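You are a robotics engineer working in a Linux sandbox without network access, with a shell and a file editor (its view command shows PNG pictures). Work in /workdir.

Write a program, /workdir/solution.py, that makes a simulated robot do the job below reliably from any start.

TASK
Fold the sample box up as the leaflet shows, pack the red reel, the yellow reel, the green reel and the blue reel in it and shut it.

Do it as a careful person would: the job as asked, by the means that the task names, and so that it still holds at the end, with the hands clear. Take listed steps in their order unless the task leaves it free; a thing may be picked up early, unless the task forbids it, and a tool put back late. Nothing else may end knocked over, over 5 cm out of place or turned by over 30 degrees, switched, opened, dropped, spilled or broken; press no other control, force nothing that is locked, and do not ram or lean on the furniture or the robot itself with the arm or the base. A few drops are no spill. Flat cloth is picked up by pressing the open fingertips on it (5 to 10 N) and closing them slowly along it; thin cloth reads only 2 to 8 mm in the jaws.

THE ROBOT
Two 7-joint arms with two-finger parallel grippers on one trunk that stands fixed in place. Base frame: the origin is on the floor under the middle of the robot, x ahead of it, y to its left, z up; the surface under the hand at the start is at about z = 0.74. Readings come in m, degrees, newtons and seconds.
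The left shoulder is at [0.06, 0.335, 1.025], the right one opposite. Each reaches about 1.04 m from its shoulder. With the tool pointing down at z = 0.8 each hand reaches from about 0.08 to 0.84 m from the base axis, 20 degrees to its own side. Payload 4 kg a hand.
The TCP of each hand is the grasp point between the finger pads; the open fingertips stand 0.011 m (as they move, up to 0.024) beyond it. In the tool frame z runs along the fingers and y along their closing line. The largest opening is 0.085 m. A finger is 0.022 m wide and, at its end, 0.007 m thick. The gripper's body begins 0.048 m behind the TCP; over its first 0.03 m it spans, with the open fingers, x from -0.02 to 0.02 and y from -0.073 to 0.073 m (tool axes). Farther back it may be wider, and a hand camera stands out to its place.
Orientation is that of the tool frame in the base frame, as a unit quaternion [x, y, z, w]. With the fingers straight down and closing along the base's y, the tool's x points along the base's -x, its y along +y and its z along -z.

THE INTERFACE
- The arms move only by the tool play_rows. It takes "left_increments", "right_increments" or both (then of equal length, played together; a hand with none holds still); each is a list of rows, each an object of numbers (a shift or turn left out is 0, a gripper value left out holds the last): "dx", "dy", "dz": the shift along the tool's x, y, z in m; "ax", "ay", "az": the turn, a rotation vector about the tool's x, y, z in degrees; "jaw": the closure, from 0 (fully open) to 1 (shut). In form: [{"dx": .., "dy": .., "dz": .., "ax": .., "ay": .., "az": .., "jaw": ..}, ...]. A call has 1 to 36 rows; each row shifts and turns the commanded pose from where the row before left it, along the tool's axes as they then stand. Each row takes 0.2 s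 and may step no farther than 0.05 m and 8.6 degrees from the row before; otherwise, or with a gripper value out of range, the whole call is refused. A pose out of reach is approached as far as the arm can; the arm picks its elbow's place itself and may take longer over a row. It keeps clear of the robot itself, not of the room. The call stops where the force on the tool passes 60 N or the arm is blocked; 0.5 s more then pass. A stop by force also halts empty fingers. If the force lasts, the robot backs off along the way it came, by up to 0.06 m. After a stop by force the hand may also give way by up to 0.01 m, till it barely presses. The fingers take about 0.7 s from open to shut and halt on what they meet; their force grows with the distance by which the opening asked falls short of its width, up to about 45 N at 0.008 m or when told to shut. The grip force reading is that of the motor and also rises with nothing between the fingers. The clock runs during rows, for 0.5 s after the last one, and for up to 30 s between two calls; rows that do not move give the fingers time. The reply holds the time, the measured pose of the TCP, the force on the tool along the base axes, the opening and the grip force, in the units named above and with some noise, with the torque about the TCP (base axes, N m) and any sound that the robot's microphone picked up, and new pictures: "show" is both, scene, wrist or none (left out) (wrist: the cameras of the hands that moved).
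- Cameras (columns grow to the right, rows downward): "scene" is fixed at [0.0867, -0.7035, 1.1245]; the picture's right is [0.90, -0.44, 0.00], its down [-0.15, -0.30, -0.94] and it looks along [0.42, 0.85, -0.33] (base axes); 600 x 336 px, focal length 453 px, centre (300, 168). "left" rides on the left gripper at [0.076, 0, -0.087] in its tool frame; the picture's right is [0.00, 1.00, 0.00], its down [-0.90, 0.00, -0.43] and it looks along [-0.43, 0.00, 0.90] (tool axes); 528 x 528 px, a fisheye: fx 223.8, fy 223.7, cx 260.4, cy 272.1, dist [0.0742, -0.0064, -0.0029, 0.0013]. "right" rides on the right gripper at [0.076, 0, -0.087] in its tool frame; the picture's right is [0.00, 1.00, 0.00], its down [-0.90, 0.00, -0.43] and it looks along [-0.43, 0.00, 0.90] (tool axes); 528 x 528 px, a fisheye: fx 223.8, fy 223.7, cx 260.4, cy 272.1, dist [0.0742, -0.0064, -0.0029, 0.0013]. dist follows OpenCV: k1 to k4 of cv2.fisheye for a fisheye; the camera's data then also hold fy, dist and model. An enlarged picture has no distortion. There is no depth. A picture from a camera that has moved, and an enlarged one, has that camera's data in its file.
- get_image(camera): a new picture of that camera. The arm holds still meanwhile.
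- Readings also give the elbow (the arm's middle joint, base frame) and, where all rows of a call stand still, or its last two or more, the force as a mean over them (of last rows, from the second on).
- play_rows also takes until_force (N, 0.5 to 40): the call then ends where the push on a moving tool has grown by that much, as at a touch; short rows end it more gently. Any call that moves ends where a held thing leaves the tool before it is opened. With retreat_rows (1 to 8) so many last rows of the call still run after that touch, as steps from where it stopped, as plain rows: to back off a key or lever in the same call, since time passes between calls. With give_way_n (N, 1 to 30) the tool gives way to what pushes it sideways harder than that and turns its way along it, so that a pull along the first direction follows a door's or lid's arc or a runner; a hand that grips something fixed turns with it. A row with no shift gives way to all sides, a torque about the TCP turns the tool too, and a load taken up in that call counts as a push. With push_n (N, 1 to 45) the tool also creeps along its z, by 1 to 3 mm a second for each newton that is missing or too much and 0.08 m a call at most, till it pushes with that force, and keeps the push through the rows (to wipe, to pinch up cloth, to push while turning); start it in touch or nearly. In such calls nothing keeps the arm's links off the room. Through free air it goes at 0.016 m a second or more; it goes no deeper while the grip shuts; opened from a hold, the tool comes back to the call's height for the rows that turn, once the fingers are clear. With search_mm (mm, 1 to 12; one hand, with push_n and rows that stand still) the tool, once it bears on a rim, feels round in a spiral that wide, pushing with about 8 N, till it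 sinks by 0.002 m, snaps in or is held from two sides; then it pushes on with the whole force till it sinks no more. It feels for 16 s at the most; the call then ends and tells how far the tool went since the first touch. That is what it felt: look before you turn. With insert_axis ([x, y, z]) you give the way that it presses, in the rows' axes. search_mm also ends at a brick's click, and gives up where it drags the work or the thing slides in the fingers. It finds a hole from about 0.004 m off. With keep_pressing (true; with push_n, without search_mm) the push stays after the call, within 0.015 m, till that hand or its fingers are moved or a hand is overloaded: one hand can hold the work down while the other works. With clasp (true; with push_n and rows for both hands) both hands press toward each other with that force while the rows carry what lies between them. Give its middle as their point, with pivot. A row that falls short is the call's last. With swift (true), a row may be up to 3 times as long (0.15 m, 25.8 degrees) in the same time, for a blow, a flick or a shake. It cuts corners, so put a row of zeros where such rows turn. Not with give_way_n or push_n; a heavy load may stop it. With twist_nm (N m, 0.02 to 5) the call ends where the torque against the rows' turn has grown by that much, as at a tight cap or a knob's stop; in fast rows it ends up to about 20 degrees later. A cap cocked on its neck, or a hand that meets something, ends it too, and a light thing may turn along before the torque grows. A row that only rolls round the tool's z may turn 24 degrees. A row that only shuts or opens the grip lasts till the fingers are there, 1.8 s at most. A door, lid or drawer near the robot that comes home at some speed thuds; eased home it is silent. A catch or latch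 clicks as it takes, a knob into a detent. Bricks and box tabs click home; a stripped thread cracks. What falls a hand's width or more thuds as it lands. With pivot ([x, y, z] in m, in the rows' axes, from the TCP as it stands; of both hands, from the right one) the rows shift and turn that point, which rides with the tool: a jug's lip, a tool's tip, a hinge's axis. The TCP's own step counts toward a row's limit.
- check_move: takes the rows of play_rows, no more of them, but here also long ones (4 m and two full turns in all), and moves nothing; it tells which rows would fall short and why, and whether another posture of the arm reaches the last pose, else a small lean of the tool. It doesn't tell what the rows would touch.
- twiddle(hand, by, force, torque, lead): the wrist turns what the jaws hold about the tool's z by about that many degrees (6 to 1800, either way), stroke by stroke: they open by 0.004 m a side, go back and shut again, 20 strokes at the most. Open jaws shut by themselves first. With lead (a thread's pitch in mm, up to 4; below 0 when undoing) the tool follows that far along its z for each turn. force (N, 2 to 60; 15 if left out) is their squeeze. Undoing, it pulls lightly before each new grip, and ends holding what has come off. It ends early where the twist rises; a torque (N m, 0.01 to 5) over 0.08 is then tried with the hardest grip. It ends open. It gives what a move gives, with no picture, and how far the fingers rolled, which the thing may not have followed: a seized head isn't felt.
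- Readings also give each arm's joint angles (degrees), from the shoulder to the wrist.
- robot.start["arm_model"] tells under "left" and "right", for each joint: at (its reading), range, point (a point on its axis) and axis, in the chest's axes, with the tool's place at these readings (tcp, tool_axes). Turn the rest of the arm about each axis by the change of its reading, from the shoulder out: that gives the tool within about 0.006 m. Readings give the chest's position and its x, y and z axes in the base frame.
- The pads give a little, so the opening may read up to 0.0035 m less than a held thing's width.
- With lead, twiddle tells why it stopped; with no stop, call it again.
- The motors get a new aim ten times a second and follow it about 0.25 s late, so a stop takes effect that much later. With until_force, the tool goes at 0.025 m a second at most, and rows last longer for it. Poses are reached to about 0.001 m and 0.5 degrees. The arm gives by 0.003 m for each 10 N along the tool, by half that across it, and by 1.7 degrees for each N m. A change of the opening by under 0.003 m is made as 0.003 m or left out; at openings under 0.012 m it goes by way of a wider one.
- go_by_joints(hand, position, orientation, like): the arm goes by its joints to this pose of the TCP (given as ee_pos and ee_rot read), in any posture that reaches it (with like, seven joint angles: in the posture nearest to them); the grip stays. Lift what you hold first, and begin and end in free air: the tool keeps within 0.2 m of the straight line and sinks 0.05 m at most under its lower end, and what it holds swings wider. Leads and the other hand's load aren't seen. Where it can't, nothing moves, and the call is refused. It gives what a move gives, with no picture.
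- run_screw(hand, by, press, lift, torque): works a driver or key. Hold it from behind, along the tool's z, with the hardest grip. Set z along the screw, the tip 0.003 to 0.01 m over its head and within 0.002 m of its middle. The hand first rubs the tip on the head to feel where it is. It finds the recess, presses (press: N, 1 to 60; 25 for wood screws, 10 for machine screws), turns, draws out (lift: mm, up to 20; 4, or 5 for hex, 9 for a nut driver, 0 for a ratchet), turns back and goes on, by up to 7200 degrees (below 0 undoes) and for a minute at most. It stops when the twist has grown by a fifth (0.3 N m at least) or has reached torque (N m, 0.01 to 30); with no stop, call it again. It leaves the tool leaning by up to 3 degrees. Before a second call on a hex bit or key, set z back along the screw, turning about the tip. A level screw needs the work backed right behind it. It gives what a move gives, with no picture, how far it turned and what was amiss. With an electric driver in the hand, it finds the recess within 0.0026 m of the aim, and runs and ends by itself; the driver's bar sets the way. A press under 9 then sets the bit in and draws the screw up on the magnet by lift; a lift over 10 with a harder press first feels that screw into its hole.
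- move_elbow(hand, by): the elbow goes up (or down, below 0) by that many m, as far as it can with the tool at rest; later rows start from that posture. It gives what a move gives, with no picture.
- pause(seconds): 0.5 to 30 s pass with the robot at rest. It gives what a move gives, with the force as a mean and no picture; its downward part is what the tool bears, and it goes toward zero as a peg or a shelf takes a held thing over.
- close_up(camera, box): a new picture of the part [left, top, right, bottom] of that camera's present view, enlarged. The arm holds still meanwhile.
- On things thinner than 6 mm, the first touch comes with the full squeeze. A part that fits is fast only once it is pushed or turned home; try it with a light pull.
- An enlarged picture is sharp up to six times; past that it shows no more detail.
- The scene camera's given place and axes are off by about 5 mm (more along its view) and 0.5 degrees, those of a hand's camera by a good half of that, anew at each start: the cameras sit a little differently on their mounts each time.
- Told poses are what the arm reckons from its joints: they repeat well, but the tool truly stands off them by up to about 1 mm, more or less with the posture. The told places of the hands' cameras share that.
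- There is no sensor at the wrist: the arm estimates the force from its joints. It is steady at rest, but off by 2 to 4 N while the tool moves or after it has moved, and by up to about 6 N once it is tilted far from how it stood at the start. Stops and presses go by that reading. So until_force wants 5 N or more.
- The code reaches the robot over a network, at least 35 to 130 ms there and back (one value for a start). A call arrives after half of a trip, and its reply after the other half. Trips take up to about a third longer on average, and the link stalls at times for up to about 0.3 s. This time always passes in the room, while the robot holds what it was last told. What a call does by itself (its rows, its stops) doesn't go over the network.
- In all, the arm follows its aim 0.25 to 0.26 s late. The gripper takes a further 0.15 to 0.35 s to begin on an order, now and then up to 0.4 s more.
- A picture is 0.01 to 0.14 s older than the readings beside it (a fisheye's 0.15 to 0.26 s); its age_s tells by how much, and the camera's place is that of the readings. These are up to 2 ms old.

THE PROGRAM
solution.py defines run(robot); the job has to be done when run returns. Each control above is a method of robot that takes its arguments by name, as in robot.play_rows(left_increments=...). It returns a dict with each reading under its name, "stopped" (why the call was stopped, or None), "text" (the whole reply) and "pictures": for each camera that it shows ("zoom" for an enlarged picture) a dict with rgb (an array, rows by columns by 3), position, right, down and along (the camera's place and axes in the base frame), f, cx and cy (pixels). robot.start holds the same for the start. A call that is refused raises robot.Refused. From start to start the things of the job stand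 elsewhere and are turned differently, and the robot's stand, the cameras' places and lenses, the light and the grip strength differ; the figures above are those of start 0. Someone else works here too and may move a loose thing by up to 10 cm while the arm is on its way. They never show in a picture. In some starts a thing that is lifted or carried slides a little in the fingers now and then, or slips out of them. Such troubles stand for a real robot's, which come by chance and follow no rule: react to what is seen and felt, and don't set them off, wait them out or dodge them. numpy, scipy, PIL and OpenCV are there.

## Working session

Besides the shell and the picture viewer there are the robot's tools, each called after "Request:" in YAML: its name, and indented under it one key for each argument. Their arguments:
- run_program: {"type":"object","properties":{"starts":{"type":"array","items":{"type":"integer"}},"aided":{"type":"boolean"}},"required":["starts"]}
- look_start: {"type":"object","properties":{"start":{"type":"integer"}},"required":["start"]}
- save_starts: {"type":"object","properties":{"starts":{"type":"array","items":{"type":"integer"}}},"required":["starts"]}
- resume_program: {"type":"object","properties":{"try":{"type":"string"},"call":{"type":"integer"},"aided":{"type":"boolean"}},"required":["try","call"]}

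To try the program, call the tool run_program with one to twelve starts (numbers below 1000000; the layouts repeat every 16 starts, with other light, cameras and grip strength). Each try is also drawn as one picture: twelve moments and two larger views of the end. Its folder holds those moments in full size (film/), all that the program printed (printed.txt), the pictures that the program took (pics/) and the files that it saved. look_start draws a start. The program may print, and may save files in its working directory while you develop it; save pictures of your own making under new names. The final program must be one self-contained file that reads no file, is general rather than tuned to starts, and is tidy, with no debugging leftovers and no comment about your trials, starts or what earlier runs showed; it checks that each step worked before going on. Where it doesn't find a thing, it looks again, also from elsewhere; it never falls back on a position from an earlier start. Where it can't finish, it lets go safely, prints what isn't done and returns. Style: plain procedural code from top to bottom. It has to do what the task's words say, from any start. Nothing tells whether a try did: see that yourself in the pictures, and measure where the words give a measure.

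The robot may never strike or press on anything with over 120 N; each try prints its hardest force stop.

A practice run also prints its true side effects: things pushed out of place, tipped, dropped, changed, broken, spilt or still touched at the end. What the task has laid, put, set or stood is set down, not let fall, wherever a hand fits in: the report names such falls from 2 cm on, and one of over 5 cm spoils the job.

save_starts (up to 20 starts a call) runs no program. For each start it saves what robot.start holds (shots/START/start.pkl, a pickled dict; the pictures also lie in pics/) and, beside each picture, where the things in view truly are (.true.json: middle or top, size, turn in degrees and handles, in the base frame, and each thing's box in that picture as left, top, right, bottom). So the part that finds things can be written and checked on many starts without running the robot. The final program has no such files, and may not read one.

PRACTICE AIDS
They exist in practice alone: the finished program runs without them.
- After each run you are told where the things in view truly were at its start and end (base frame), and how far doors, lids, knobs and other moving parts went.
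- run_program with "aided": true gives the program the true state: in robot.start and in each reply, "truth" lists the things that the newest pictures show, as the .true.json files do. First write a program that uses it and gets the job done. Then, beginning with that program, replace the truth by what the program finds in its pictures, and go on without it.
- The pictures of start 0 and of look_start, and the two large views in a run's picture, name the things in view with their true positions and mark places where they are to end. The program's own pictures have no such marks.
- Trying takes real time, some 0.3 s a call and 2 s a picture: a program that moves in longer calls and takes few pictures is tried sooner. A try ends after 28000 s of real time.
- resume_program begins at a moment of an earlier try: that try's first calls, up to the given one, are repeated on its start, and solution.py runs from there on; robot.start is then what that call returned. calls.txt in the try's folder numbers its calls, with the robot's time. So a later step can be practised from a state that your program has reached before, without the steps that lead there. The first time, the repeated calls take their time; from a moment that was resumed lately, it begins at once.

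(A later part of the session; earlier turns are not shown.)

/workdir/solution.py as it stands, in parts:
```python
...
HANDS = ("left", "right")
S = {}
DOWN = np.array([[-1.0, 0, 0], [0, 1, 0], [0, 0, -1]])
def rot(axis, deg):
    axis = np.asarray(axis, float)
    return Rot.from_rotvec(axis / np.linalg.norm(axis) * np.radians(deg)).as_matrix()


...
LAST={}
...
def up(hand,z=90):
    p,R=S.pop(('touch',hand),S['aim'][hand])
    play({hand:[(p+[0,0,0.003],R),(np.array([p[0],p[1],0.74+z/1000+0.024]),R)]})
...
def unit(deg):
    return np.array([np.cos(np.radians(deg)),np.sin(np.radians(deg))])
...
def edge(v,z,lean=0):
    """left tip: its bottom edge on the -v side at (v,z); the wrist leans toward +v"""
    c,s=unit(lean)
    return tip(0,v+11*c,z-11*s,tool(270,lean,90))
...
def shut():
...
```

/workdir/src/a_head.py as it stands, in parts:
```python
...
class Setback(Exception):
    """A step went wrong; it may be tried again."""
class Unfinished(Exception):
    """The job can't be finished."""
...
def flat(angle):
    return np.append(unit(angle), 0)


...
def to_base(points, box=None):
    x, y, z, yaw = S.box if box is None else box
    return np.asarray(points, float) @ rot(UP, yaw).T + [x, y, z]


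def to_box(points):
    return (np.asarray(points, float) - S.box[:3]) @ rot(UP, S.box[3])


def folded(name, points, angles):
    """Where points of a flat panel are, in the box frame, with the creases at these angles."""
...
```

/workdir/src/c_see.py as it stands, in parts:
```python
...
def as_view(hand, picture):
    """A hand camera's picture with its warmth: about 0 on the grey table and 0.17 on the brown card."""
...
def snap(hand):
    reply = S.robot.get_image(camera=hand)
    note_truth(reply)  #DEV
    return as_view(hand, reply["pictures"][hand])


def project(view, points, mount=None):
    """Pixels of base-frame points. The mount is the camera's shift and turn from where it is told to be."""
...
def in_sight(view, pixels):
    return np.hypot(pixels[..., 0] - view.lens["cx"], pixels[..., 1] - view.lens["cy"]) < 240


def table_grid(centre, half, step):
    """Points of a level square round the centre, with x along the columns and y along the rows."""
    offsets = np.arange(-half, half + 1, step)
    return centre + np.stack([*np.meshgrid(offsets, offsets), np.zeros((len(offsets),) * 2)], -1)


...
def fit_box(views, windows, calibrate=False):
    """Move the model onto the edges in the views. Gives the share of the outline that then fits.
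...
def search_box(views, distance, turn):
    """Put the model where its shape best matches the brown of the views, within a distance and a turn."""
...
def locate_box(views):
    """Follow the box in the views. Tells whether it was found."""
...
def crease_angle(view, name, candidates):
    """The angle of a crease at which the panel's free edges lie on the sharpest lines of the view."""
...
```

```bash
cd /workdir; cat > src/b_move.py <<'E'


# ---------------------------------------------------------------- moving

def other(hand):
    return "right" if hand == "left" else "left"


def finger_length(width):
    """How far the fingertips stand beyond the TCP at this opening."""
    return np.interp(width, [0, 17, 34, 51, 68, 85], [24, 24.3, 23.2, 20.5, 16.7, 11])


def pose(u, v, z, yaw, lean=0, toward=0, width=0):
    """Fingertips at a place in the box frame, pointing down but for a lean of the wrist toward a direction."""
    axes = rot(UP, S.box[3]) @ rot(flat(toward + 90), lean) @ rot(UP, yaw) @ DOWN
    return to_base([u, v, z]) - axes[:, 2] * finger_length(width), axes, width


def stroke(crease, outward, yaw, places, width=0):
    """Poses that put the fingertips' inner lower edge at (beyond the crease, height[, inward lean])."""
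    poses = []
    for beyond, z, *lean in places:
        c, s = unit(sum(lean))
        u, v = crease + unit(outward) * (beyond + TIP * c)
        poses.append(pose(u, v, z + TIP * s, yaw, sum(lean), outward + 180, width))
    return poses


def shifted(start, by, width=None):
    return start[0] + by, start[1], start[2] if width is None else width


def measured(hand):
    return (np.array(S.reply[hand + "_ee_pos"]) * 1000, Rotation.from_quat(S.reply[hand + "_ee_rot"]).as_matrix(),
            S.reply[hand + "_gripper_width"] * 1000)


def fingertips(hand):
    tcp, axes, width = measured(hand)
    return to_box(tcp + axes[:, 2] * finger_length(width))


def force(hand):
    return np.array(S.reply[hand + "_force"])


def stretch(hand, goal):
    """The distance from the shoulder to the wrist in this pose."""
    return np.linalg.norm(goal[0] - goal[1][:, 2] * WRIST - S.shoulders[hand])


def turn_between(first, second):
    return Rotation.from_matrix(first[1].T @ second[1]).as_rotvec(degrees=True)


def fill_in(paths, step):
    """Poses of the hands, one set a row, from where they are aimed through their paths."""
    trail, last = [], S.aim
    for goals in zip(*paths.values()):
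        goals = dict(zip(paths, goals))
        count = max(max(np.linalg.norm(goal[0] - last[hand][0]) / step,
                        np.linalg.norm(turn_between(last[hand], goal)) / 8) for hand, goal in goals.items())
        for share in np.linspace(0, 1, max(int(np.ceil(count - 1e-6)), 1) + 1)[1:]:
            trail.append({hand: (last[hand][0] + (goal[0] - last[hand][0]) * share,
                                 last[hand][1] @ rot(turn_between(last[hand], goal), share), goal[2])
                          for hand, goal in goals.items()})
        last = goals
    return trail


def row(first, second):
    change = np.append(first[1].T @ (second[0] - first[0]) / 1000, turn_between(first, second))
    return {**dict(zip(("dx", "dy", "dz", "ax", "ay", "az"), map(float, change))), "jaw": float(1 - second[2] / OPEN)}


def move(step=40, carrying=False, **paths):
    """Move the named hands through their lists of poses, together."""
    trail = fill_in(paths, step)
    while trail:
        part = [S.aim] + trail[:36]
        rows = {hand + "_increments": [row(a[hand], b[hand]) for a, b in zip(part, part[1:])] for hand in paths}
        S.reply = S.robot.play_rows(**rows)
        note(S.reply)  #DEV
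        text, stopped = S.reply["text"], S.reply["stopped"]
        short = [hand for hand in paths if hand + " hand out of reach" in text]
        for hand in HANDS:
            goal = part[-1].get(hand, S.aim[hand])
            rebased = hand in short or (stopped and hand in paths)
            S.aim = {**S.aim, hand: (*measured(hand)[:2], goal[2]) if rebased else goal}
        if not stopped:
            if any(np.linalg.norm(S.aim[hand][0] - part[-1][hand][0]) > 10 for hand in short):
                raise Setback("a hand fell short of its aim")
            trail = trail[36:]
        elif carrying or "left the tool" not in text:
            raise Setback(stopped)
        else:
            trail = fill_in({hand: [poses[hand] for poses in trail[int(text.split("stopped in row")[1].split()[0]) - 1:]]
                             for hand in paths}, step)


def wait(seconds):
    S.reply = S.robot.pause(seconds=seconds)


def heading(hand):
    """The hand's yaw in the box frame, counted within the range that its wrist can turn through."""
    axes = S.aim[hand][1]
    yaw = np.degrees(np.arctan2(-axes[1, 0] - axes[0, 1], axes[1, 1] - axes[0, 0]))
    lowest = -40 if hand == "left" else -320
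    return (yaw - lowest) % 360 + lowest - S.box[3]


def lift_hands(height):
    """Raise both hands to at least this height and point them straight down."""
    let_up()
    paths = {}
    for hand in HANDS:
        u, v, z = to_box(S.aim[hand][0] + S.aim[hand][1][:, 2] * finger_length(S.aim[hand][2]))
        paths[hand] = [shifted(S.aim[hand], UP * max(70 - z, 0)),
                       pose(u, v, max(z, height), heading(hand), width=S.aim[hand][2])]
    return paths


def travel(height=100, carrying=False, **goals):
    """Bring the hands over (u, v) with a yaw and an opening. They turn or swap sides well apart."""
    paths = lift_hands(height)
    starts = {hand: to_box(paths[hand][-1][0])[:2] for hand in HANDS}
    ends = {hand: np.array(goals[hand][:2]) for hand in HANDS}
    gaps = np.linspace(starts["left"] - starts["right"], ends["left"] - ends["right"], 20)
    distances = np.linalg.norm(gaps, axis=1)
    turning = any(abs(goals[hand][2] - heading(hand)) > 20 for hand in HANDS)
    if distances.min() < (280 if turning else min(distances[0], distances[-1], 200) - 20):
        leftward = unit(90 - S.box[3])
        spread = max(280 - gaps[10] @ leftward, 0) / 2 * leftward
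        for hand, sign in zip(HANDS, (1, -1)):
            u, v = (starts[hand] + ends[hand]) / 2 + sign * spread
            paths[hand] += [pose(u, v, height, yaw, width=S.aim[hand][2])
                            for yaw in np.linspace(heading(hand), goals[hand][2], 4)]
            paths[hand] += [pose(*ends[hand], height, goals[hand][2], width=goals[hand][3])] * 2
    else:
        for hand in HANDS:
            places = np.linspace([*starts[hand], heading(hand)], goals[hand][:3], 4)[[1, 2, 3, 3]]
            paths[hand] += [pose(u, v, height, yaw, width=goals[hand][3]) for u, v, yaw in places]
    move(carrying=carrying, **paths)


def press(hand, u, v, yaw, lean, toward, newtons, level=CARD, width=OPEN):
    """Press the open fingertips on the box with a force, to hold it while the other hand works."""
    over = [pose(u, v, level + z, yaw, lean, toward, width) for z in (65, 25, 25)]
    move(step=20, **{hand: over})
    unloaded = force(hand)
    S.pressing[hand] = shifted(over[-1], -18 * UP)
    move(step=5, **{hand: [shifted(over[-1], -15 * UP), shifted(over[-1], -31 * UP)]})
    for _ in range(6):
        load = force(hand) - unloaded
        if abs(load[2] - newtons) < 2.5:
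            break
        move(step=5, **{hand: [shifted(S.aim[hand], (load - newtons * UP) / [3, 3, 2.6])]})
    say("press", hand)  #DEV
    if abs(load[2] - newtons) > 8 or abs(fingertips(hand)[2] - level) > 7:
        raise Setback("the holding hand did not come to rest on the box")


def let_up():
    """Take a holding hand's load off the box."""
    for hand in list(S.pressing):
        move(step=10, **{hand: [S.pressing.pop(hand)]})
E
cat > src/d_job.py <<'E'


def find_reels(views):
    """Note the middle of each reel that the views show."""
    step = 2
    for colour, hue in REEL_HUES.items():
        best = (0.4, None)
        for view in views:
            below = np.append(view.position[:2], S.box[2] + REEL_HEIGHT / 2)
            grid = table_grid(below, 480, step)
            pixels = project(view, grid).astype(np.float32)
            top = cv2.remap(view.rgb / 255, pixels[..., 0], pixels[..., 1], cv2.INTER_LINEAR)
            hues, saturation, value = cv2.split(cv2.cvtColor(top, cv2.COLOR_RGB2HSV))
            mask = (np.abs((hues - hue + 180) % 360 - 180) < 16) & (value > 0.1) & in_sight(view, pixels)
            mask &= saturation > (0.62 if colour == "yellow" else 0.42)
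            mask = cv2.morphologyEx(mask.astype(np.uint8), cv2.MORPH_OPEN, np.ones((2, 2), np.uint8), anchor=(0, 0))
            for contour in cv2.findContours(mask, cv2.RETR_EXTERNAL, cv2.CHAIN_APPROX_NONE)[0]:
                if len(contour) < 50:
                    continue
                blob = cv2.fillConvexPoly(np.zeros_like(mask), cv2.convexHull(contour), 1) > 0
                middle = grid[blob].mean(axis=0)
                slant = np.linalg.norm(middle - below) / (view.position[2] - below[2])
                area = np.pi * REEL_RADIUS ** 2 + 2 * REEL_RADIUS * REEL_HEIGHT * slant
                label = np.mean((saturation[blob] < 0.3) & (value[blob] > np.median(value[blob]) * 0.9))
                score = np.exp(-(np.log(blob.sum() * step ** 2 / area) / 0.3) ** 2) + min(label * 10, 0.5) - 0.3 * slant
                log("     reel", colour, view.hand, np.round(middle), round(blob.sum() * step ** 2 / area, 2), round(label, 2), round(slant, 2), round(score, 2)) if VERBOSE else None  #DEV
                if score > best[0]:
                    best = (score, middle)
        S.reels[colour] = best[1]


# ---------------------------------------------------------------- finding the box

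def overview(yaws):
    """Views of both hands from high over the box, at each of these yaws."""
    views = []
    for yaw in yaws:
        u = 30 if yaw == 0 else -30
        travel(230 if S.angles["back wall"] > 10 else 170, left=(u, 200, yaw, OPEN), right=(u, -80, -yaw, OPEN))
        views += [snap(hand) for hand in HANDS]
    return views


def survey():
    """Find the flat blank and the reels, the height of the table and how the cameras sit."""
    views = [as_view(hand, S.robot.start["pictures"][hand]) for hand in HANDS]
    for _ in range(3):
        search_box(views, 280, 60)
        views = overview((0, 180))
        search_box(views, 160, 20)
        if fit_box(views, (12, 6, 3), calibrate=True) > 0.6:
            dump("survey", views)  #DEV
            find_reels(views)
            return
        S.mounts = {hand: np.zeros(6) for hand in HANDS}
    raise Unfinished("the blank was not found")


def look(*hands):
    """Follow the box with these hands' cameras. Gives how far it was from where it was thought to be."""
    views, before = [snap(hand) for hand in hands], S.box
    dump("look", views)  #DEV
    if not locate_box(views):
        raise Setback("the box was not seen")
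    say_fit("look")  #DEV
    return np.linalg.norm(to_box(to_base([[0, 300, 0], [0, -150, 0]], before)) - [[0, 300, 0], [0, -150, 0]], axis=1).max()


def inspect(v, names):
    """Look down on the box from over v, and measure the named creases."""
    yaw = 90 * round(heading("left") / 90)
    u, v = np.array([0, v]) + 76 * unit(yaw)
    travel(130, left=(u, v, yaw, OPEN), right=(60, min(v - 280, -200), heading("right"), S.aim["right"][2]))
    view = snap("left")
    dump("inspect", [view], names)  #DEV
    for _ in range(2):
        for name in names:
            S.angles[name] = crease_angle(view, name, np.arange(-10, 120, 1.0))
        if not locate_box([view]):
            raise Setback("the box was not seen")
    say_fit("inspect", names)  #DEV


def attempts(what, count=4):
    """Count the tries at a step; past the last one, the job is given up."""
    yield from range(count)
    raise Unfinished(what)


def recover(trouble):
    """After a setback: raise the hands and find the box anew."""
    print("trying again:", trouble)
    log("SETBACK", trouble)  #DEV
    for _ in range(3):
        try:
            if locate_box(overview((0,))) or locate_box(overview((180,))):
                return
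        except Setback:
            pass
    raise Unfinished("the box was lost from sight")


# ---------------------------------------------------------------- folding

def outward_yaw(hand, sign):
    """The yaw that keeps a hand's camera on the outside, when it works on the far (1) or near (-1) half."""
    return 0 if sign < 0 else (180 if hand == "left" else -180)


def clear_of_reels(u, choices):
    """The first v among the choices with room for the fingertips at u, else the roomiest."""
    reels = [to_box(reel)[:2] for reel in S.reels.values() if reel is not None]
    return max(choices, key=lambda v: min([np.hypot(u - reel[0], v - reel[1]) for reel in reels] + [50]))


def take_places(worker, work, grip, yaws, lean, toward, newtons=42):
    """One hand holds the box down at the grip; the worker waits over its work, and both check the place."""
    holder = other(worker)
    for _ in attempts("the box does not keep still"):
        travel(**{worker: (*work, yaws[0], 0), holder: (*grip, yaws[1], OPEN)})
        if look(*HANDS) < 8:
            break
    press(holder, *grip, yaws[1], lean, toward, newtons)


def crack(hand, crease, outward, length, yaw, bite=16, arc=(12, 24, 36, 48)):
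    """Start a flat panel: push against its free edge and lift it by friction till the crease gives."""
    holder, held = other(hand), S.aim[other(hand)]
    move(**{hand: stroke(crease, outward, yaw, [(length + 5, z) for z in (70, 8, 3, -0.7)])})
    places = [(length - bite * share, -0.7 - 0.9 * share) for share in (0, 1 / 3, 2 / 3, 1, 1)]
    places += [unit(angle) * [length - bite, length - 0.6 * bite] for angle in arc]
    shares = [0, 1 / 3, 2 / 3, 1, 1] + [unit(angle)[0] for angle in arc]
    against = flat(outward + S.box[3]) * 0.4 * bite
    move(**{hand: stroke(crease, outward, yaw, places), holder: [shifted(held, against * share) for share in shares]})
    say("crack", hand)  #DEV
    move(**{hand: stroke(crease, outward, yaw, [(length + 5, 0.7 * length * unit(arc[-1])[1])]), holder: [held]})


def bend(hand, crease, outward, length, yaw, peak, radius):
    """Push a started panel over to the peak angle and keep it there, so that the crease takes a set."""
    def on_face(angle):
        c, s = unit(angle)
        return radius * c + CARD / 2 * s, CARD / 2 * (1 - c) + radius * s

    places = [(length + 5, 70)] if fingertips(hand)[2] > 70 else []
    places += [(length + 3, 0.5), (length - 1, 0.3), (length - 5, 0.3)]
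    for angle in range(15, 91, 10):
        c, s = unit(angle)
        bite, drop = np.interp(angle, [15, 50, 80], [8, 6, 3]), np.interp(angle, [15, 50, 80], [7, 8, 14])
        places.append((length * c + 1.5 * s - bite, min(1.5 + length * s - 1.5 * c - drop, radius + 1.5)))
    places += [on_face(angle) for angle in np.linspace(95, peak, 6)]
    move(**{hand: stroke(crease, outward, yaw, places + places[-1:])})
    aimed = peak
    for _ in range(4):
        *place, z = fingertips(hand)
        beyond = (np.array(place) - crease) @ unit(outward) - TIP
        reached = np.degrees(np.arctan2(z - CARD / 2, beyond) + CARD / 2 / radius)
        log("   reached %.0f aimed %.0f" % (reached, aimed))  #DEV
        aimed = min(aimed + peak - reached, peak + 30)
        move(**{hand: stroke(crease, outward, yaw, [on_face(aimed)] * 5)})
    say("bend%d" % peak, hand)  #DEV
    wait(7)
    places = [on_face(angle) for angle in np.linspace(aimed, 70, 8)] + [(24, radius + 1.5), (24, 75)]
    move(**{hand: stroke(crease, outward, yaw, places)})
    say(" rel", hand)  #DEV


def fold_panel(name, hand, crease, yaw, peak):
    """Fold a side, a wing or the flap; it springs back to about 0.6 of the peak."""
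    _, _, outward, outline = PANELS[name]
    length = np.max((np.array(outline) - crease) @ unit(outward))
    if S.angles[name] < 20:
        crack(hand, crease, outward, length, yaw)
    bend(hand, crease, outward, length, yaw, peak, 0.7 * length)
    S.angles[name] = 0.6 * peak


def take_half(sign, work, grip, far_hand):
    """Take places for work on the far or near half. The hands swap if the usual one can't reach. Gives the worker."""
    def longest_stretch(worker):
        return max(stretch(worker, pose(*work, 0, 0)), stretch(other(worker), pose(*grip, 0, 0, 10, 90 + 90 * sign)))

    worker = far_hand if sign > 0 else other(far_hand)
    if longest_stretch(worker) > max(REACH, longest_stretch(other(worker))):
        worker = other(worker)
    take_places(worker, work, grip, (outward_yaw(worker, sign), outward_yaw(other(worker), -sign)), 10, 90 + 90 * sign)
    return worker


def pull_nearer():
    """Push a blank that lies out of reach toward the robot, by its far edge."""
    distance = min(stretch("right", pose(151, -30, 0, 0)) - REACH + 10, 70)
    if distance < 15:
        return
    v = clear_of_reels(151, (75, 60, 45))
    travel(left=(100, v, 180, OPEN), right=(60, -220, heading("right"), OPEN))
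    look("left")
    places = [(6, 60, 20), (6, 8, 20), (6, 0, 20), (0, 0, 20)]
    move(left=stroke((135, v), 0, 180, places, OPEN))
    move(step=8, left=stroke((135, v), 0, 180, [(-distance, 0, 20), (8 - distance, 3, 20), (8 - distance, 60, 20)], OPEN))
    S.box = np.append(to_base([-distance, 0, 0]), S.box[3])


def fold_side(side, peak):
    sign = SIDES[side]
    choices = sorted((0, -18, 18, -35, 35), key=lambda v: max(stretch("right", pose(151 * sign, v, 0, 0)), REACH - 10))
    v = clear_of_reels(151 * sign, choices)
    hand = take_half(sign, (151 * sign, v), (-45 * sign, v), "right")
    fold_panel(side + " side", hand, (86.5 * sign, v), outward_yaw(hand, sign), peak)


def swing_ear(hand, sign, end, peak):
    """Push an ear round its upright crease to the peak angle and keep it there."""
    def on_face(angle, z=14):
        c, s = unit(angle)
        corner = [np.interp(angle, [0, 90], [94, 87.5]), 88.4]
        u, v = corner + 36 * np.array([-s, c]) + np.array([c, s]) * (CARD / 2 + TIP * abs(c) + 9.5 * abs(s))
        return pose(sign * u, ENDS[end] * v, z, outward_yaw(hand, sign))

    move(**{hand: [on_face(-45, 80), on_face(-45)] + [on_face(angle) for angle in (*np.linspace(-30, peak, 15), peak)]})
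    say("ear", hand)  #DEV
    wait(10)
    move(**{hand: [on_face(angle) for angle in np.linspace(peak, 70, 6)] + [on_face(70, 80)]})
    say(" rel", hand)  #DEV


def fold_ears(side, peaks):
    """Fold a side's ears in, then press the side upright again."""
    sign, hand = SIDES[side], None
    for end, peak in peaks.items():
        work = (131 * sign, 102 * ENDS[end])
        if hand is None or stretch(hand, pose(*work, 0, 0)) > REACH:
            hand = take_half(sign, work, (-45 * sign, 0), "right")
        swing_ear(hand, sign, end, peak)
        S.angles[f"{side} {end} ear"] = 90
    crease, outward, yaw = (86.5 * sign, 0), 90 - 90 * sign, outward_yaw(hand, sign)
    move(**{hand: stroke(crease, outward, yaw, [(14, 80), (14, 38), (-1, 38), (-1, 38)])})
    wait(8)
    move(**{hand: stroke(crease, outward, yaw, [(5, 38), (14, 38), (14, 80)])})
    say("upright", hand)  #DEV


def fold_sides():
    peaks = {"far": 151, "near": 151}
    for _ in attempts("the sides are not up"):
        try:
            for side, peak in peaks.items():
                if S.angles[side + " side"] < 82:
                    fold_side(side, peak)
            inspect(0, ["far side", "near side"])
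        except Setback as trouble:
            recover(trouble)
            continue
        if min(S.angles["far side"], S.angles["near side"]) >= 82:
            return


def fold_all_ears():
    names = [f"{side} {end} ear" for side in SIDES for end in ENDS]
    for attempt in attempts("the ears are not in"):
        try:
            for side in ("near", "far"):
                peaks = {end: 149 + 4 * attempt for end in ENDS if S.angles[f"{side} {end} ear"] < 75}
                if peaks:
                    fold_ears(side, peaks)
            inspect(0, ["far side", "near side"] + names)
        except Setback as trouble:
            recover(trouble)
            continue
        if min(S.angles[name] for name in names) >= 75:
            return


def roll_front_wall():
    """Raise the front wall, roll its inner wall over the ears and push its tabs home. Tells whether they clicked."""
    crease, length = (0, -91.5), 101.5
    take_places("right", (0, -209), (0, 45), (-90, 270), 25, 90, 44)
    crack("right", crease, 270, length, -90, bite=13, arc=(7, 14, 21))
    places = [(length + 4, 0.5), (length - 5, 0.3)]
    places += [((length - 5) * c + 1.5 * s, (length - 3) * s - 7) for c, s in map(unit, range(15, 86, 10))]
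    move(right=stroke(crease, 270, -90, places))
    say("up", "right")  #DEV
    places = [(-3.5 - 38 * s + 1.5 * c, 51 + 38 * c + 1.5 * s) for c, s in map(unit, (10, 20, 30, 40, 50, 60, 70, 78))]
    move(right=stroke(crease, 270, -90, places))
    say("roll", "right")  #DEV

    def inside(*places):
        move(right=stroke((0, 0), 90, -90, places))
        say("inside", "right")  #DEV
        return "click" in S.reply["text"]

    for angle, radius in ((0, 21), (15, 23), (30, 26), (45, 32), (55, 40)):
        c, s = unit(angle)
        inside((-85 + radius * c - 0.5 * s, 50 - radius * s - 1.5 * c))
    inside((-61, 10), (-61, 3))
    clicked = False
    for place in ((-70, 3.3), (-76, 3.5), (-80, 4.5), (-84, 6, -2), (-88, 8.5, -5), (-92, 11, -8), (-95, 13, -8),
                  (-91, 13, -8), (-91, 5, -8)):
        clicked |= inside(place)
    inside((-86, 6, -8), (-82, 6, -8), (-76, 6), (-70, 8), (-70, 65), (-99, 65), (-99, 54))
    clicked |= inside((-99, 48), (-99, 44), (-99, 40), (-99, 37))
    wait(15)
    inside((-99, 46), (-99, 50), (-99, 54), (-99, 80))
    S.angles.update(dict.fromkeys(("front wall", "wall top", "inner wall"), 90))
    return clicked


def fold_front_wall():
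    for _ in attempts("the front wall is not locked", 1):
        clicked = roll_front_wall()
        inspect(-20, ["front wall"])
        if clicked or S.angles["front wall"] > 84:
            S.angles.update({name: 90 for name in PANELS if "ear" in name or "side" in name or name == "front wall"})
            return


def pull_lid_in():
    """Slide the tray along its length till the lid is within the right hand's reach and well on the table."""
    for distance in range(0, 81, 10):
        reached = stretch("right", pose(50, 240 - distance, 0, 0)) < REACH
        if reached and to_base([-40, 195 - distance, 0])[0] > S.box[0] - 110:
            break
    if distance == 0:
        return
    travel(left=(0, 240, heading("left"), OPEN), right=(0, -50, -90, 0))
    look("right")
    move(right=[pose(0, -55, 70, -90), pose(0, -55, 22, -90), pose(0, -70, 22, -90)])
    move(step=10, right=[pose(0, v - distance, z, -90) for v, z in ((-74, 22), (-64, 22), (-60, 70))])
    S.box = np.append(to_base([0, -distance, 0]), S.box[3])


def fold_wing(side, peak):
    sign = SIDES[side]
    v = clear_of_reels(140 * sign, (205, 220, 235, 250))
    hand = take_half(sign, (140 * sign, v), (-50 * sign, v), "left")
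    fold_panel(side + " wing", hand, (82 * sign, v), outward_yaw(hand, sign), peak)


def fold_flap(peak):
    take_places("left", (0, 371), (0, 205), (270, -270), 14, 270)
    fold_panel("flap", "left", (0, 312.6), 270, peak)


def fold_lid_parts():
    """The wings must lean inward to enter the box; the flap must spring outward to hold the lid shut."""
    for attempt in attempts("the lid's wings and flap are not up"):
        try:
            for side in SIDES:
                if S.angles[side + " wing"] < 90:
                    fold_wing(side, 160 + 2 * attempt)
            if S.angles["flap"] < 62:
                fold_flap(125)
            inspect(250, ["far wing", "near wing", "flap"])
        except Setback as trouble:
            recover(trouble)
            continue
        if min(S.angles["far wing"], S.angles["near wing"]) >= 90 and S.angles["flap"] >= 62:
            return


def astride_wing(lean, angle, width, back=0):
    """The right hand's pose astride the far wing, with the back wall at an angle."""
    _, axes, _ = pose(0, 0, 0, -90, lean, 90)
    swing = rot(flat(S.box[3]), angle)
    axes = swing @ rot(flat(S.box[3] + 90), -6) @ axes
    return to_base(folded("back wall", [79, 210, 33], {"back wall": angle})) - axes[:, 2] * back, axes, width


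def raise_back_wall():
    """Pinch the far wing and swing the lid up about the back wall's crease."""
    lean = next((lean for lean in range(15, -15, -3) if stretch("right", astride_wing(lean, 0, 0)) < REACH), -15)
    top = next(angle for angle in range(93, 0, -3)
               if to_box(astride_wing(lean, angle, 0, WRIST)[0])[2] > 140)
    for _ in attempts("the box does not keep still"):
        travel(left=(-45, 0, 0, OPEN), right=(79, 200, -90, 40))
        if look(*HANDS) < 8:
            break
    press("left", -35, 0, 0, 10, 180, 35)
    move(right=[astride_wing(lean, 0, 40, back) for back in (70, 30, 0, 0)])
    move(right=[astride_wing(lean, 0, 0)])
    say("pinch lean%d top%d" % (lean, top), "right")  #DEV
    if not 1 < measured("right")[2] < 6:
        raise Setback("the wing is not in the fingers")
    move(right=[astride_wing(lean, angle, 0) for angle in (3, 7, 12, *np.linspace(18, top, 12), top)])
    say("swing", "right")  #DEV
    wait(10)
    low = 0.6 * top
    move(right=[astride_wing(lean, angle, 0) for angle in np.linspace(top, low, 6)])
    move(right=[astride_wing(lean, low, 30)] * 4 + [astride_wing(lean, low, 30, 70)])
    S.angles["back wall"] = low - 17
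    say("open", "right")  #DEV
    move(right=[pose(110, -60, 170, -90, width=OPEN)])


def fold_back_wall():
    raise_back_wall()
    travel(230, left=(76, 110, 0, OPEN), right=(100, -200, -90, OPEN))
    view = snap("left")
    dump("inspect", [view], ["back wall"])  #DEV


# ---------------------------------------------------------------- packing

def pack_reel(colour):
    u, v, _ = to_box(S.reels[colour])
    hand = min(HANDS, key=lambda hand: stretch(hand, pose(u, v, 0, 0)) + 100 * (hand == "left"))
    sign = 1 if hand == "left" else -1
    idle = {other(hand): (0, -280 * sign, heading(other(hand)), OPEN)}
    toward = np.degrees(np.arctan2(*(to_box(S.shoulders[hand])[:2] - [u, v])[::-1]))
    lean = next(lean for lean in range(0, 50, 2) if stretch(hand, pose(u, v, 60, 0, lean, toward)) < REACH)
    yaw = toward % 360 if hand == "left" else toward % 360 - 360
    here = to_box(S.aim[hand][0])
    travel(230, **idle, **{hand: (min(u, 120), v, yaw, OPEN)})
    move(**{hand: [pose(u, v, 80, yaw, lean, toward, OPEN)] * 2})
    view = snap(hand)
    dump("reel", [view], colour)  #DEV
    known = dict(S.reels)
    find_reels([view])
    S.reels = {**known, colour: S.reels[colour]}
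    u, v, _ = to_box(S.reels[colour])
    grip = pose(u, v, 3 + TIP * unit(lean)[1], yaw, lean, toward, 54)
    move(**{hand: [shifted(grip, 40 * UP, OPEN), shifted(grip, 0, OPEN)]})
    move(**{hand: [shifted(grip, 0, 40)]})
    say("grip %s lean%d" % (colour, lean), hand)  #DEV
    move(carrying=True, **{hand: [shifted(grip, 70 * UP, 40), shifted(pose(min(u, 190), 0, 73, yaw, lean, toward, 54), 0, 40)]})
    spot = REEL_SPOTS[colour]
    diagonal = 45 if spot[0] * spot[1] > 0 else 135
    turn = (diagonal - yaw + 90) % 180 - 90
    down = pose(*spot, CARD + 3.5 + TIP * unit(lean)[1], yaw + turn, lean, toward + turn, 54)
    move(carrying=True, **{hand: [shifted(down, z * UP, 40) for z in (67, 67, 30, 8, 0, 0)]})
    say("set", hand)  #DEV
    move(**{hand: [shifted(down, 0, 66)]})
    move(**{hand: [shifted(down, 100 * UP, 66)]})


def pack_reels():
    for colour in REEL_SPOTS:
        pack_reel(colour)


# ---------------------------------------------------------------- shutting

def on_lid(angle):
    """The left hand's pose on the outside of the lid, with the back wall up and the lid at an angle."""
    _, v, z = folded("lid", [0, 139.7 + np.interp(angle, [10, 90], [100, 115]), 0], {"back wall": 90, "lid": angle})
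    return stroke((0, 0), 90, 270, [(v, z)])[0]


def at_front(*places):
    """The right hand's poses, leaning out, with its fingertips' inner edge at (v, z)."""
    return stroke((0, 0), 270, -270, [(-v, z, -25) for v, z in places], 70)


def shut_lid():
    travel(240, left=(0, 300, 270, 0), right=(0, -60, -270, 70))
    move(right=[pose(0, -30, 120, -270, width=70)] * 2)
    look("right")
    press("right", 0, -98, -270, 25, 270, 16, level=47, width=70)
    angles = np.arange(S.angles["back wall"] - 6, 89, 7)
    corners = [folded("lid", [0, 312.6, 0], {"back wall": angle, "lid": 0})[1:] - [0, 18] for angle in angles]
    move(left=stroke((0, 0), 90, 270, [(corners[0][0] + 12, corners[0][1])] + corners))
    say("wall up", "left")  #DEV
    move(left=[on_lid(angle) for angle in (10, 20, 30, 38, 45, 55)])
    say("lid55", "left")  #DEV
    let_up()
    move(right=at_front((-118, 66)))
    move(left=[on_lid(65), on_lid(73)])
    move(right=at_front((-105, 60), (-97, 57), (-90, 55), (-84, 54.5), (-79, 54.5), (-75, 54.5)))
    say("guide", "right")  #DEV
    move(left=[on_lid(angle) for angle in (76, 79, 82)])
    say("lid82", "left")  #DEV
    move(right=at_front((-90, 58), (-110, 80), (-160, 130)))
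    move(left=[on_lid(angle) for angle in (85, 88, 90, 92, 94, 96)])
    say("home", "left")  #DEV
    wait(10)
    move(step=5, left=[shifted(S.aim["left"], 25 * UP)])
    S.angles.update({"back wall": 90, "lid": 90, "flap": 90})
    travel(150, left=(0, -40, 270, OPEN), right=(0, -300, -270, OPEN))
    view = snap("left")
    dump("inspect", [view], ["lid"])  #DEV
    say("end", "left")  #DEV


def run(robot):
    S.robot, S.reply = robot, robot.start
    S.aim = {hand: (*measured(hand)[:2], OPEN) for hand in HANDS}
    chest = np.array(robot.start["chest position"]), np.array(robot.start["chest axes"])
    S.shoulders = {hand: 1000 * (chest[0] + robot.start["arm_model"][hand]["point"][1] @ chest[1]) for hand in HANDS}
    S.box = np.array([450.0, 0.0, 740.0, 0.0])
    S.angles = dict.fromkeys(PANELS, 0.0)
    S.mounts = {hand: np.zeros(6) for hand in HANDS}
    S.pressing, S.reels = {}, {}
    steps = [survey, pull_nearer, fold_sides, fold_all_ears, fold_front_wall, pull_lid_in, fold_lid_parts,
             fold_back_wall, pack_reels, shut_lid]
    steps = dev_steps(steps)  #DEV
    for step in steps:
        dev_stage(step)  #DEV
        step()
E
cat > src/z_dev.py <<'E'


import pickle, os, time
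VERBOSE=False
SHORT={'right side':'far side','left side':'near side','right front ear':'far front ear','left front ear':'near front ear','right back ear':'far back ear','left back ear':'near back ear','front wall':'front wall','wall top':'wall top','inner wall':'inner wall','back wall':'back wall','lid':'lid','lid flap':'flap','right lid wing':'far wing','left lid wing':'near wing'}
ABBR={n:''.join(w[0] for w in n.split()).upper() for n in SHORT.values()}; ABBR.update({'far wing':'FWG','near wing':'NWG','lid':'LID','flap':'FLAP'})
TRUE={}; LAST={}; THINGS={}
def log(*a):
    with open('log.txt','a') as f: print(*a,file=f)
def note_truth(r):
    for t in r.get('truth',[]):
        THINGS[t['name']]=t
        n=t['name'][11:]
        if t['name'].startswith('sample box') and n in SHORT: TRUE[SHORT[n]]=t['now']
        if t['name']=='sample box': TRUE['box']=np.array([*(np.array(t['centre'])*1000),t['yaw']])
def changes():
    s=''
    for n,a in TRUE.items():
        if n=='box':
            if n not in LAST or np.abs(a-LAST[n]).max()>1.1: s+=' box(%.0f %.0f %.0f %.0f)'%tuple(a); LAST[n]=a
        elif abs(a-LAST.get(n,0))>=1.5: s+=' %s=%.0f'%(ABBR[n],a); LAST[n]=a
    return s
def say(tag,h):
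    r=S.reply; w=r[h+'_gripper_width']*1000
    log('%s %s(%.1f %.1f %.1f) F(%.0f %.0f %.0f) j6=%.0f'%(tag,h[0].upper(),*fingertips(h),*(force(h)@rot(UP,S.box[3])),r[h+'_joint angles'][5])+(' w%.0f'%w if 1.5<w<80 else '')+changes())
def say_fit(tag,names=()):
    e=S.box-TRUE.get('box',S.box)
    log('%s fit %d/%d %.2f err(%.1f %.1f %.1f)'%(tag,*S.last_fit,e[0],e[1],e[3]),' '.join('%s:%.0f/%.0f'%(ABBR[n],S.angles[n],TRUE.get(n,-99)) for n in names),changes())
def note(r):
    note_truth(r)
    extra=[l for l in r['text'].split('\n') if not l.startswith(('t:','left_','right_','chest','left joints','right joints','stops so','picture','scene','left:','right:','truth')) and 'as much as was asked' not in l and l.strip()]
    if extra: log('   #t%.0f'%r['t'],[e[:170] for e in extra])
DUMPS=[0]
def dump(kind,views,extra=None):
    DUMPS[0]+=1
    pickle.dump(dict(kind=kind,extra=extra,pics=[(v.hand,v.lens) for v in views],box=S.box,angles=dict(S.angles),mounts=dict(S.mounts),true=dict(TRUE),things=dict(THINGS)),open('d%03d_%s.pkl'%(DUMPS[0],kind),'wb'))
def dev_stage(step):
    log('==',step.__name__,'t=%.0f'%S.reply['t'])
    pickle.dump({k:v for k,v in vars(S).items() if k not in('robot','reply')},open('state_%s.pkl'%step.__name__,'wb'))
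def dev_steps(steps):
    names=[s.__name__ for s in steps]
    if RESUME:
        vars(S).update(pickle.loads(RESUME[1])); steps=steps[names.index(RESUME[0]):]; names=names[names.index(RESUME[0]):]
    return steps[:names.index(UNTIL)+1] if UNTIL else steps
E
cat > mk2 <<'E'
#!/usr/bin/env python
"""mk2 final | mk2 dev [until=STEP] [from=RUN:STEP] [extra=FILE]"""
import sys,glob,ast,re
src=''.join(open(f).read() for f in sorted(glob.glob('/workdir/src/[a-y]_*.py')))
o=dict(a.split('=') for a in sys.argv[2:])
if sys.argv[1]=='final':
    src=''.join(l for l in src.splitlines(True) if not l.rstrip().endswith('#DEV'))
else:
    src+=open('/workdir/src/z_dev.py').read()+'UNTIL=%r\n'%o.get('until')
    if 'from' in o:
        run,step=o['from'].split(':'); d=glob.glob('/workdir/runs/%s*'%run)[0]
        src+='RESUME=(%r,%r)\n'%(step,open(d+'/state_%s.pkl'%step,'rb').read())
        t=float(re.search(r'== %s t=(\d+)'%step,open(d+'/log.txt').read()).group(1))
        c=[l.split() for l in open(d+'/calls.txt') if l.split()[0].isdigit()]
        print(d,'resume at call',[x for x in c if abs(float(x[1])-t)<=0.7])
    else: src+='RESUME=None\n'
    if 'extra' in o: src+=open(o['extra']).read()
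ast.parse(src); open('/workdir/solution.py','w').write(src)
E
chmod +x mk2; ./mk2 dev until=survey
```

```text
(no output)
```

Request:
run_program:
  starts: [0,3,9,12]
  aided: true

```text
start 0: the program ran to its end; ended at 9 s after 6 calls; force stops 0; side effects: none; picture: runs/051_start0/film.png
truly, at the start (base frame, m): sample box middle [0.367, -0.054, 0.741], turned 9.0 degrees; red reel middle [0.508, 0.183, 0.751], turned 90.0 degrees; sample box inside top [0.366, -0.052, 0.743], turned 9.0 degrees; yellow reel middle [0.581, 0.046, 0.751], turned -98.0 degrees; green reel middle [0.58, -0.049, 0.751], turned 155.0 degrees; blue reel middle [0.583, -0.174, 0.751], turned 90.0 degrees; sample box right back ear middle [0.457, 0.078, 0.741], turned to 0.0 degrees (shut 90.0, open 0.0); sample box right lid wing middle [0.428, 0.189, 0.741], turned to 0.0 degrees (shut 90.0, open 0.0); sample box right front ear middle [0.495, -0.152, 0.741], turned to -0.0 degrees (shut 90.0, open 0.0); sample box inner wall middle [0.394, -0.222, 0.741], turned to 0.0 degrees (shut 90.0, open 0.0); sample box wall top middle [0.39, -0.195, 0.741], turned to -0.0 degrees (shut 90.0, open 0.0); sample box front wall middle [0.385, -0.168, 0.741], turned to -0.0 degrees (shut 90.0, open 0.0); sample box right side middle [0.476, -0.036, 0.741], turned to 0.0 degrees (shut 90.0, open 0.0); sample box lid middle [0.33, 0.169, 0.741], turned to 0.0 degrees (shut 90.0, open 0.0); sample box back wall middle [0.348, 0.06, 0.741], turned to -0.0 degrees (shut 90.0, open 0.0); box leaflet middle [0.768, 0.021, 0.873], turned -93.0 degrees
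truly, at the end (base frame, m): sample box middle [0.367, -0.054, 0.741], turned 9.0 degrees; red reel middle [0.508, 0.183, 0.751], turned 90.0 degrees; sample box inside top [0.366, -0.052, 0.743], turned 9.0 degrees; yellow reel middle [0.581, 0.046, 0.751], turned -98.0 degrees; green reel middle [0.58, -0.049, 0.751], turned 155.0 degrees; blue reel middle [0.583, -0.174, 0.751], turned 90.0 degrees; sample box lid middle [0.33, 0.169, 0.741], turned to 0.0 degrees (shut 90.0, open 0.0); sample box front wall middle [0.385, -0.168, 0.741], turned to -0.0 degrees (shut 90.0, open 0.0); sample box wall top middle [0.39, -0.195, 0.741], turned to -0.0 degrees (shut 90.0, open 0.0); sample box left lid wing middle [0.23, 0.156, 0.741], turned to 0.0 degrees (shut 90.0, open 0.0); sample box left front ear middle [0.277, -0.188, 0.741], turned to -0.0 degrees (shut 90.0, open 0.0); sample box back wall middle [0.348, 0.06, 0.741], turned to -0.0 degrees (shut 90.0, open 0.0); sample box inner wall middle [0.394, -0.222, 0.741], turned to 0.0 degrees (shut 90.0, open 0.0); sample box left back ear middle [0.239, 0.042, 0.741], turned to 0.0 degrees (shut 90.0, open 0.0); sample box left side middle [0.257, -0.072, 0.741], turned to 0.0 degrees (shut 90.0, open 0.0); sample box right lid wing middle [0.428, 0.189, 0.741], turned to 0.0 degrees (shut 90.0, open 0.0)
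truly, parts that move: sample box right back ear turns from 90 (shut) to 0 (open) degrees: 0 at the start, 0 to 0 on the way, 0 at the end; sample box right lid wing turns from 90 (shut) to 0 (open) degrees: 0 at the start, 0 to 0 on the way, 0 at the end; sample box right front ear turns from 90 (shut) to 0 (open) degrees: -0 at the start, -0 to -0 on the way, -0 at the end; sample box inner wall turns from 90 (shut) to 0 (open) degrees: 0 at the start, 0 to 0 on the way, 0 at the end; sample box wall top turns from 90 (shut) to 0 (open) degrees: -0 at the start, -0 to -0 on the way, -0 at the end; sample box front wall turns from 90 (shut) to 0 (open) degrees: -0 at the start, -0 to -0 on the way, -0 at the end; sample box right side turns from 90 (shut) to 0 (open) degrees: 0 at the start, 0 to 0 on the way, 0 at the end; sample box lid turns from 90 (shut) to 0 (open) degrees: 0 at the start, 0 to 0 on the way, 0 at the end

start 3: the program ran to its end; ended at 10 s after 6 calls; force stops 0; side effects: none; picture: runs/051_start3/film.png
truly, at the start (base frame, m): sample box middle [0.434, 0.025, 0.741], turned 11.0 degrees; red reel middle [0.67, 0.212, 0.751], turned 172.0 degrees; sample box inside top [0.434, 0.026, 0.743], turned 11.0 degrees; yellow reel middle [0.678, 0.049, 0.751], turned -103.0 degrees; green reel middle [0.711, -0.079, 0.751], turned 58.0 degrees; blue reel middle [0.728, -0.227, 0.751], turned 155.0 degrees; sample box right back ear middle [0.521, 0.158, 0.741], turned to 0.0 degrees (shut 90.0, open 0.0); sample box right lid wing middle [0.49, 0.269, 0.741], turned to 0.0 degrees (shut 90.0, open 0.0); sample box back wall middle [0.413, 0.138, 0.741], turned to -0.0 degrees (shut 90.0, open 0.0); sample box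 lid middle [0.392, 0.247, 0.741], turned to 0.0 degrees (shut 90.0, open 0.0); sample box right side middle [0.543, 0.045, 0.741], turned to 0.0 degrees (shut 90.0, open 0.0); alcohol bottle middle [0.425, -0.345, 0.783], turned -90.0 degrees; sample box lid flap middle [0.372, 0.351, 0.741], turned to 0.0 degrees (shut 90.0, open 0.0); sample box inner wall middle [0.466, -0.143, 0.741], turned to 0.0 degrees (shut 90.0, open 0.0); sample box left lid wing middle [0.293, 0.231, 0.741], turned to 0.0 degrees (shut 90.0, open 0.0); sample box left back ear middle [0.304, 0.117, 0.741], turned to 0.0 degrees (shut 90.0, open 0.0)
truly, at the end (base frame, m): sample box middle [0.434, 0.025, 0.741], turned 11.0 degrees; red reel middle [0.67, 0.212, 0.751], turned 172.0 degrees; sample box inside top [0.434, 0.026, 0.743], turned 11.0 degrees; yellow reel middle [0.678, 0.049, 0.751], turned -103.0 degrees; green reel middle [0.711, -0.079, 0.751], turned 58.0 degrees; blue reel middle [0.728, -0.227, 0.751], turned 155.0 degrees; sample box lid middle [0.392, 0.247, 0.741], turned to 0.0 degrees (shut 90.0, open 0.0); sample box front wall middle [0.456, -0.089, 0.741], turned to -0.0 degrees (shut 90.0, open 0.0); sample box wall top middle [0.461, -0.116, 0.741], turned to -0.0 degrees (shut 90.0, open 0.0); sample box left lid wing middle [0.293, 0.231, 0.741], turned to 0.0 degrees (shut 90.0, open 0.0); sample box left front ear middle [0.348, -0.111, 0.741], turned to -0.0 degrees (shut 90.0, open 0.0); sample box back wall middle [0.413, 0.138, 0.741], turned to -0.0 degrees (shut 90.0, open 0.0); sample box inner wall middle [0.466, -0.143, 0.741], turned to 0.0 degrees (shut 90.0, open 0.0); sample box left side middle [0.326, 0.004, 0.741], turned to 0.0 degrees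 (shut 90.0, open 0.0); sample box left back ear middle [0.304, 0.117, 0.741], turned to 0.0 degrees (shut 90.0, open 0.0); sample box right lid wing middle [0.49, 0.269, 0.741], turned to 0.0 degrees (shut 90.0, open 0.0)
truly, parts that move: sample box right back ear turns from 90 (shut) to 0 (open) degrees: 0 at the start, 0 to 0 on the way, 0 at the end; sample box right lid wing turns from 90 (shut) to 0 (open) degrees: 0 at the start, 0 to 0 on the way, 0 at the end; sample box back wall turns from 90 (shut) to 0 (open) degrees: -0 at the start, -0 to -0 on the way, -0 at the end; sample box lid turns from 90 (shut) to 0 (open) degrees: 0 at the start, 0 to 0 on the way, 0 at the end; sample box right side turns from 90 (shut) to 0 (open) degrees: 0 at the start, 0 to 0 on the way, 0 at the end; sample box lid flap turns from 90 (shut) to 0 (open) degrees: 0 at the start, 0 to 0 on the way, 0 at the end; sample box inner wall turns from 90 (shut) to 0 (open) degrees: 0 at the start, 0 to 0 on the way, 0 at the end; sample box left lid wing turns from 90 (shut) to 0 (open) degrees: 0 at the start, 0 to 0 on the way, 0 at the end

start 9: the program ran to its end; ended at 10 s after 6 calls; force stops 0; side effects: none; picture: runs/051_start9/film.png
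truly, at the start (base frame, m): sample box middle [0.435, -0.053, 0.741], turned 30.0 degrees; red reel middle [0.658, 0.192, 0.751], turned -110.0 degrees; sample box inside top [0.434, -0.052, 0.743], turned 30.0 degrees; yellow reel middle [0.7, 0.026, 0.751], turned -130.0 degrees; green reel middle [0.721, -0.059, 0.751], turned -78.0 degrees; blue reel middle [0.715, -0.171, 0.751], turned -72.0 degrees; sample box inner wall middle [0.521, -0.2, 0.741], turned to -0.0 degrees (shut 90.0, open 0.0); sample box wall top middle [0.507, -0.177, 0.741], turned to -0.0 degrees (shut 90.0, open 0.0); sample box front wall middle [0.494, -0.153, 0.741], turned to -0.0 degrees (shut 90.0, open 0.0); alcohol bottle middle [0.425, -0.345, 0.783], turned -90.0 degrees; sample box left front ear middle [0.399, -0.211, 0.741], turned to -0.0 degrees (shut 90.0, open 0.0); sample box right front ear middle [0.59, -0.099, 0.741], turned to -0.0 degrees (shut 90.0, open 0.0); sample box right lid wing middle [0.406, 0.195, 0.741], turned to 0.0 degrees (shut 90.0, open 0.0); needle case middle [0.425, -0.415, 0.775], turned -90.0 degrees; sample box left side middle [0.34, -0.109, 0.741], turned to 0.0 degrees (shut 90.0, open 0.0); sample box right back ear middle [0.473, 0.102, 0.741], turned to 0.0 degrees (shut 90.0, open 0.0)
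truly, at the end (base frame, m): sample box middle [0.435, -0.053, 0.741], turned 30.0 degrees; red reel middle [0.658, 0.192, 0.751], turned -110.0 degrees; sample box inside top [0.434, -0.052, 0.743], turned 30.0 degrees; yellow reel middle [0.7, 0.026, 0.751], turned -130.0 degrees; green reel middle [0.721, -0.059, 0.751], turned -78.0 degrees; blue reel middle [0.715, -0.171, 0.751], turned -72.0 degrees; sample box lid middle [0.321, 0.142, 0.741], turned to 0.0 degrees (shut 90.0, open 0.0); sample box front wall middle [0.494, -0.153, 0.741], turned to -0.0 degrees (shut 90.0, open 0.0); sample box left lid wing middle [0.233, 0.094, 0.741], turned to 0.0 degrees (shut 90.0, open 0.0); sample box wall top middle [0.507, -0.177, 0.741], turned to -0.0 degrees (shut 90.0, open 0.0); sample box left front ear middle [0.399, -0.211, 0.741], turned to -0.0 degrees (shut 90.0, open 0.0); sample box back wall middle [0.377, 0.046, 0.741], turned to -0.0 degrees (shut 90.0, open 0.0); sample box inner wall middle [0.521, -0.2, 0.741], turned to -0.0 degrees (shut 90.0, open 0.0); sample box left side middle [0.34, -0.109, 0.741], turned to 0.0 degrees (shut 90.0, open 0.0); sample box left back ear middle [0.282, -0.01, 0.741], turned to 0.0 degrees (shut 90.0, open 0.0); sample box lid flap middle [0.268, 0.233, 0.741], turned to 0.0 degrees (shut 90.0, open 0.0)
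truly, parts that move: sample box inner wall turns from 90 (shut) to 0 (open) degrees: -0 at the start, -0 to -0 on the way, -0 at the end; sample box wall top turns from 90 (shut) to 0 (open) degrees: -0 at the start, -0 to -0 on the way, -0 at the end; sample box front wall turns from 90 (shut) to 0 (open) degrees: -0 at the start, -0 to -0 on the way, -0 at the end; sample box left front ear turns from 90 (shut) to 0 (open) degrees: -0 at the start, -0 to -0 on the way, -0 at the end; sample box right front ear turns from 90 (shut) to 0 (open) degrees: -0 at the start, -0 to -0 on the way, -0 at the end; sample box right lid wing turns from 90 (shut) to 0 (open) degrees: 0 at the start, 0 to 0 on the way, 0 at the end; sample box left side turns from 90 (shut) to 0 (open) degrees: 0 at the start, 0 to 0 on the way, 0 at the end; sample box right back ear turns from 90 (shut) to 0 (open) degrees: 0 at the start, 0 to 0 on the way, 0 at the end

start 12: the program ran to its end; ended at 10 s after 6 calls; force stops 0; side effects: none; picture: runs/051_start12/film.png
truly, at the start (base frame, m): sample box middle [0.612, 0.008, 0.741], turned -9.0 degrees; red reel middle [0.818, 0.15, 0.751], turned 110.0 degrees; sample box inside top [0.612, 0.009, 0.743], turned -9.0 degrees; yellow reel middle [0.853, 0.01, 0.751], turned 96.0 degrees; green reel middle [0.812, -0.179, 0.751], turned 160.0 degrees; blue reel middle [0.806, -0.075, 0.751], turned -112.0 degrees; alcohol bottle middle [0.575, -0.295, 0.783], turned -90.0 degrees; sample box inner wall middle [0.586, -0.16, 0.741], turned to 0.0 degrees (shut 90.0, open 0.0); sample box wall top middle [0.59, -0.134, 0.741], turned to -0.0 degrees (shut 90.0, open 0.0); grease pot middle [0.51, -0.329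, 0.763], turned -90.0 degrees; sample box left front ear middle [0.485, -0.091, 0.741], turned to -0.0 degrees (shut 90.0, open 0.0); sample box front wall middle [0.594, -0.107, 0.741], turned to -0.0 degrees (shut 90.0, open 0.0); needle case middle [0.575, -0.365, 0.775], turned -90.0 degrees; sample box left back ear middle [0.521, 0.139, 0.741], turned to 0.0 degrees (shut 90.0, open 0.0); sample box left lid wing middle [0.548, 0.25, 0.741], turned to 0.0 degrees (shut 90.0, open 0.0); nozzle tube middle [0.51, -0.401, 0.77], turned -90.0 degrees
truly, at the end (base frame, m): sample box middle [0.612, 0.008, 0.741], turned -9.0 degrees; red reel middle [0.818, 0.15, 0.751], turned 110.0 degrees; sample box inside top [0.612, 0.009, 0.743], turned -9.0 degrees; yellow reel middle [0.853, 0.01, 0.751], turned 96.0 degrees; green reel middle [0.812, -0.179, 0.751], turned 160.0 degrees; blue reel middle [0.806, -0.075, 0.751], turned -112.0 degrees; sample box lid middle [0.647, 0.231, 0.741], turned to 0.0 degrees (shut 90.0, open 0.0); sample box front wall middle [0.594, -0.107, 0.741], turned to -0.0 degrees (shut 90.0, open 0.0); sample box wall top middle [0.59, -0.134, 0.741], turned to -0.0 degrees (shut 90.0, open 0.0); sample box left lid wing middle [0.548, 0.25, 0.741], turned to 0.0 degrees (shut 90.0, open 0.0); sample box back wall middle [0.63, 0.122, 0.741], turned to -0.0 degrees (shut 90.0, open 0.0); sample box inner wall middle [0.586, -0.16, 0.741], turned to 0.0 degrees (shut 90.0, open 0.0); sample box left front ear middle [0.485, -0.091, 0.741], turned to -0.0 degrees (shut 90.0, open 0.0); sample box left back ear middle [0.521, 0.139, 0.741], turned to 0.0 degrees (shut 90.0, open 0.0); sample box left side middle [0.503, 0.025, 0.741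], turned to 0.0 degrees (shut 90.0, open 0.0); sample box right lid wing middle [0.747, 0.219, 0.741], turned to 0.0 degrees (shut 90.0, open 0.0)
truly, parts that move: sample box inner wall turns from 90 (shut) to 0 (open) degrees: 0 at the start, 0 to 0 on the way, 0 at the end; sample box wall top turns from 90 (shut) to 0 (open) degrees: -0 at the start, -0 to -0 on the way, -0 at the end; sample box left front ear turns from 90 (shut) to 0 (open) degrees: -0 at the start, -0 to -0 on the way, -0 at the end; sample box front wall turns from 90 (shut) to 0 (open) degrees: -0 at the start, -0 to -0 on the way, -0 at the end; sample box left back ear turns from 90 (shut) to 0 (open) degrees: 0 at the start, 0 to 0 on the way, 0 at the end; sample box left lid wing turns from 90 (shut) to 0 (open) degrees: 0 at the start, 0 to 0 on the way, 0 at the end; sample box lid turns from 90 (shut) to 0 (open) degrees: 0 at the start, 0 to 0 on the way, 0 at the end; sample box right lid wing turns from 90 (shut) to 0 (open) degrees: 0 at the start, 0 to 0 on the way, 0 at the end
```

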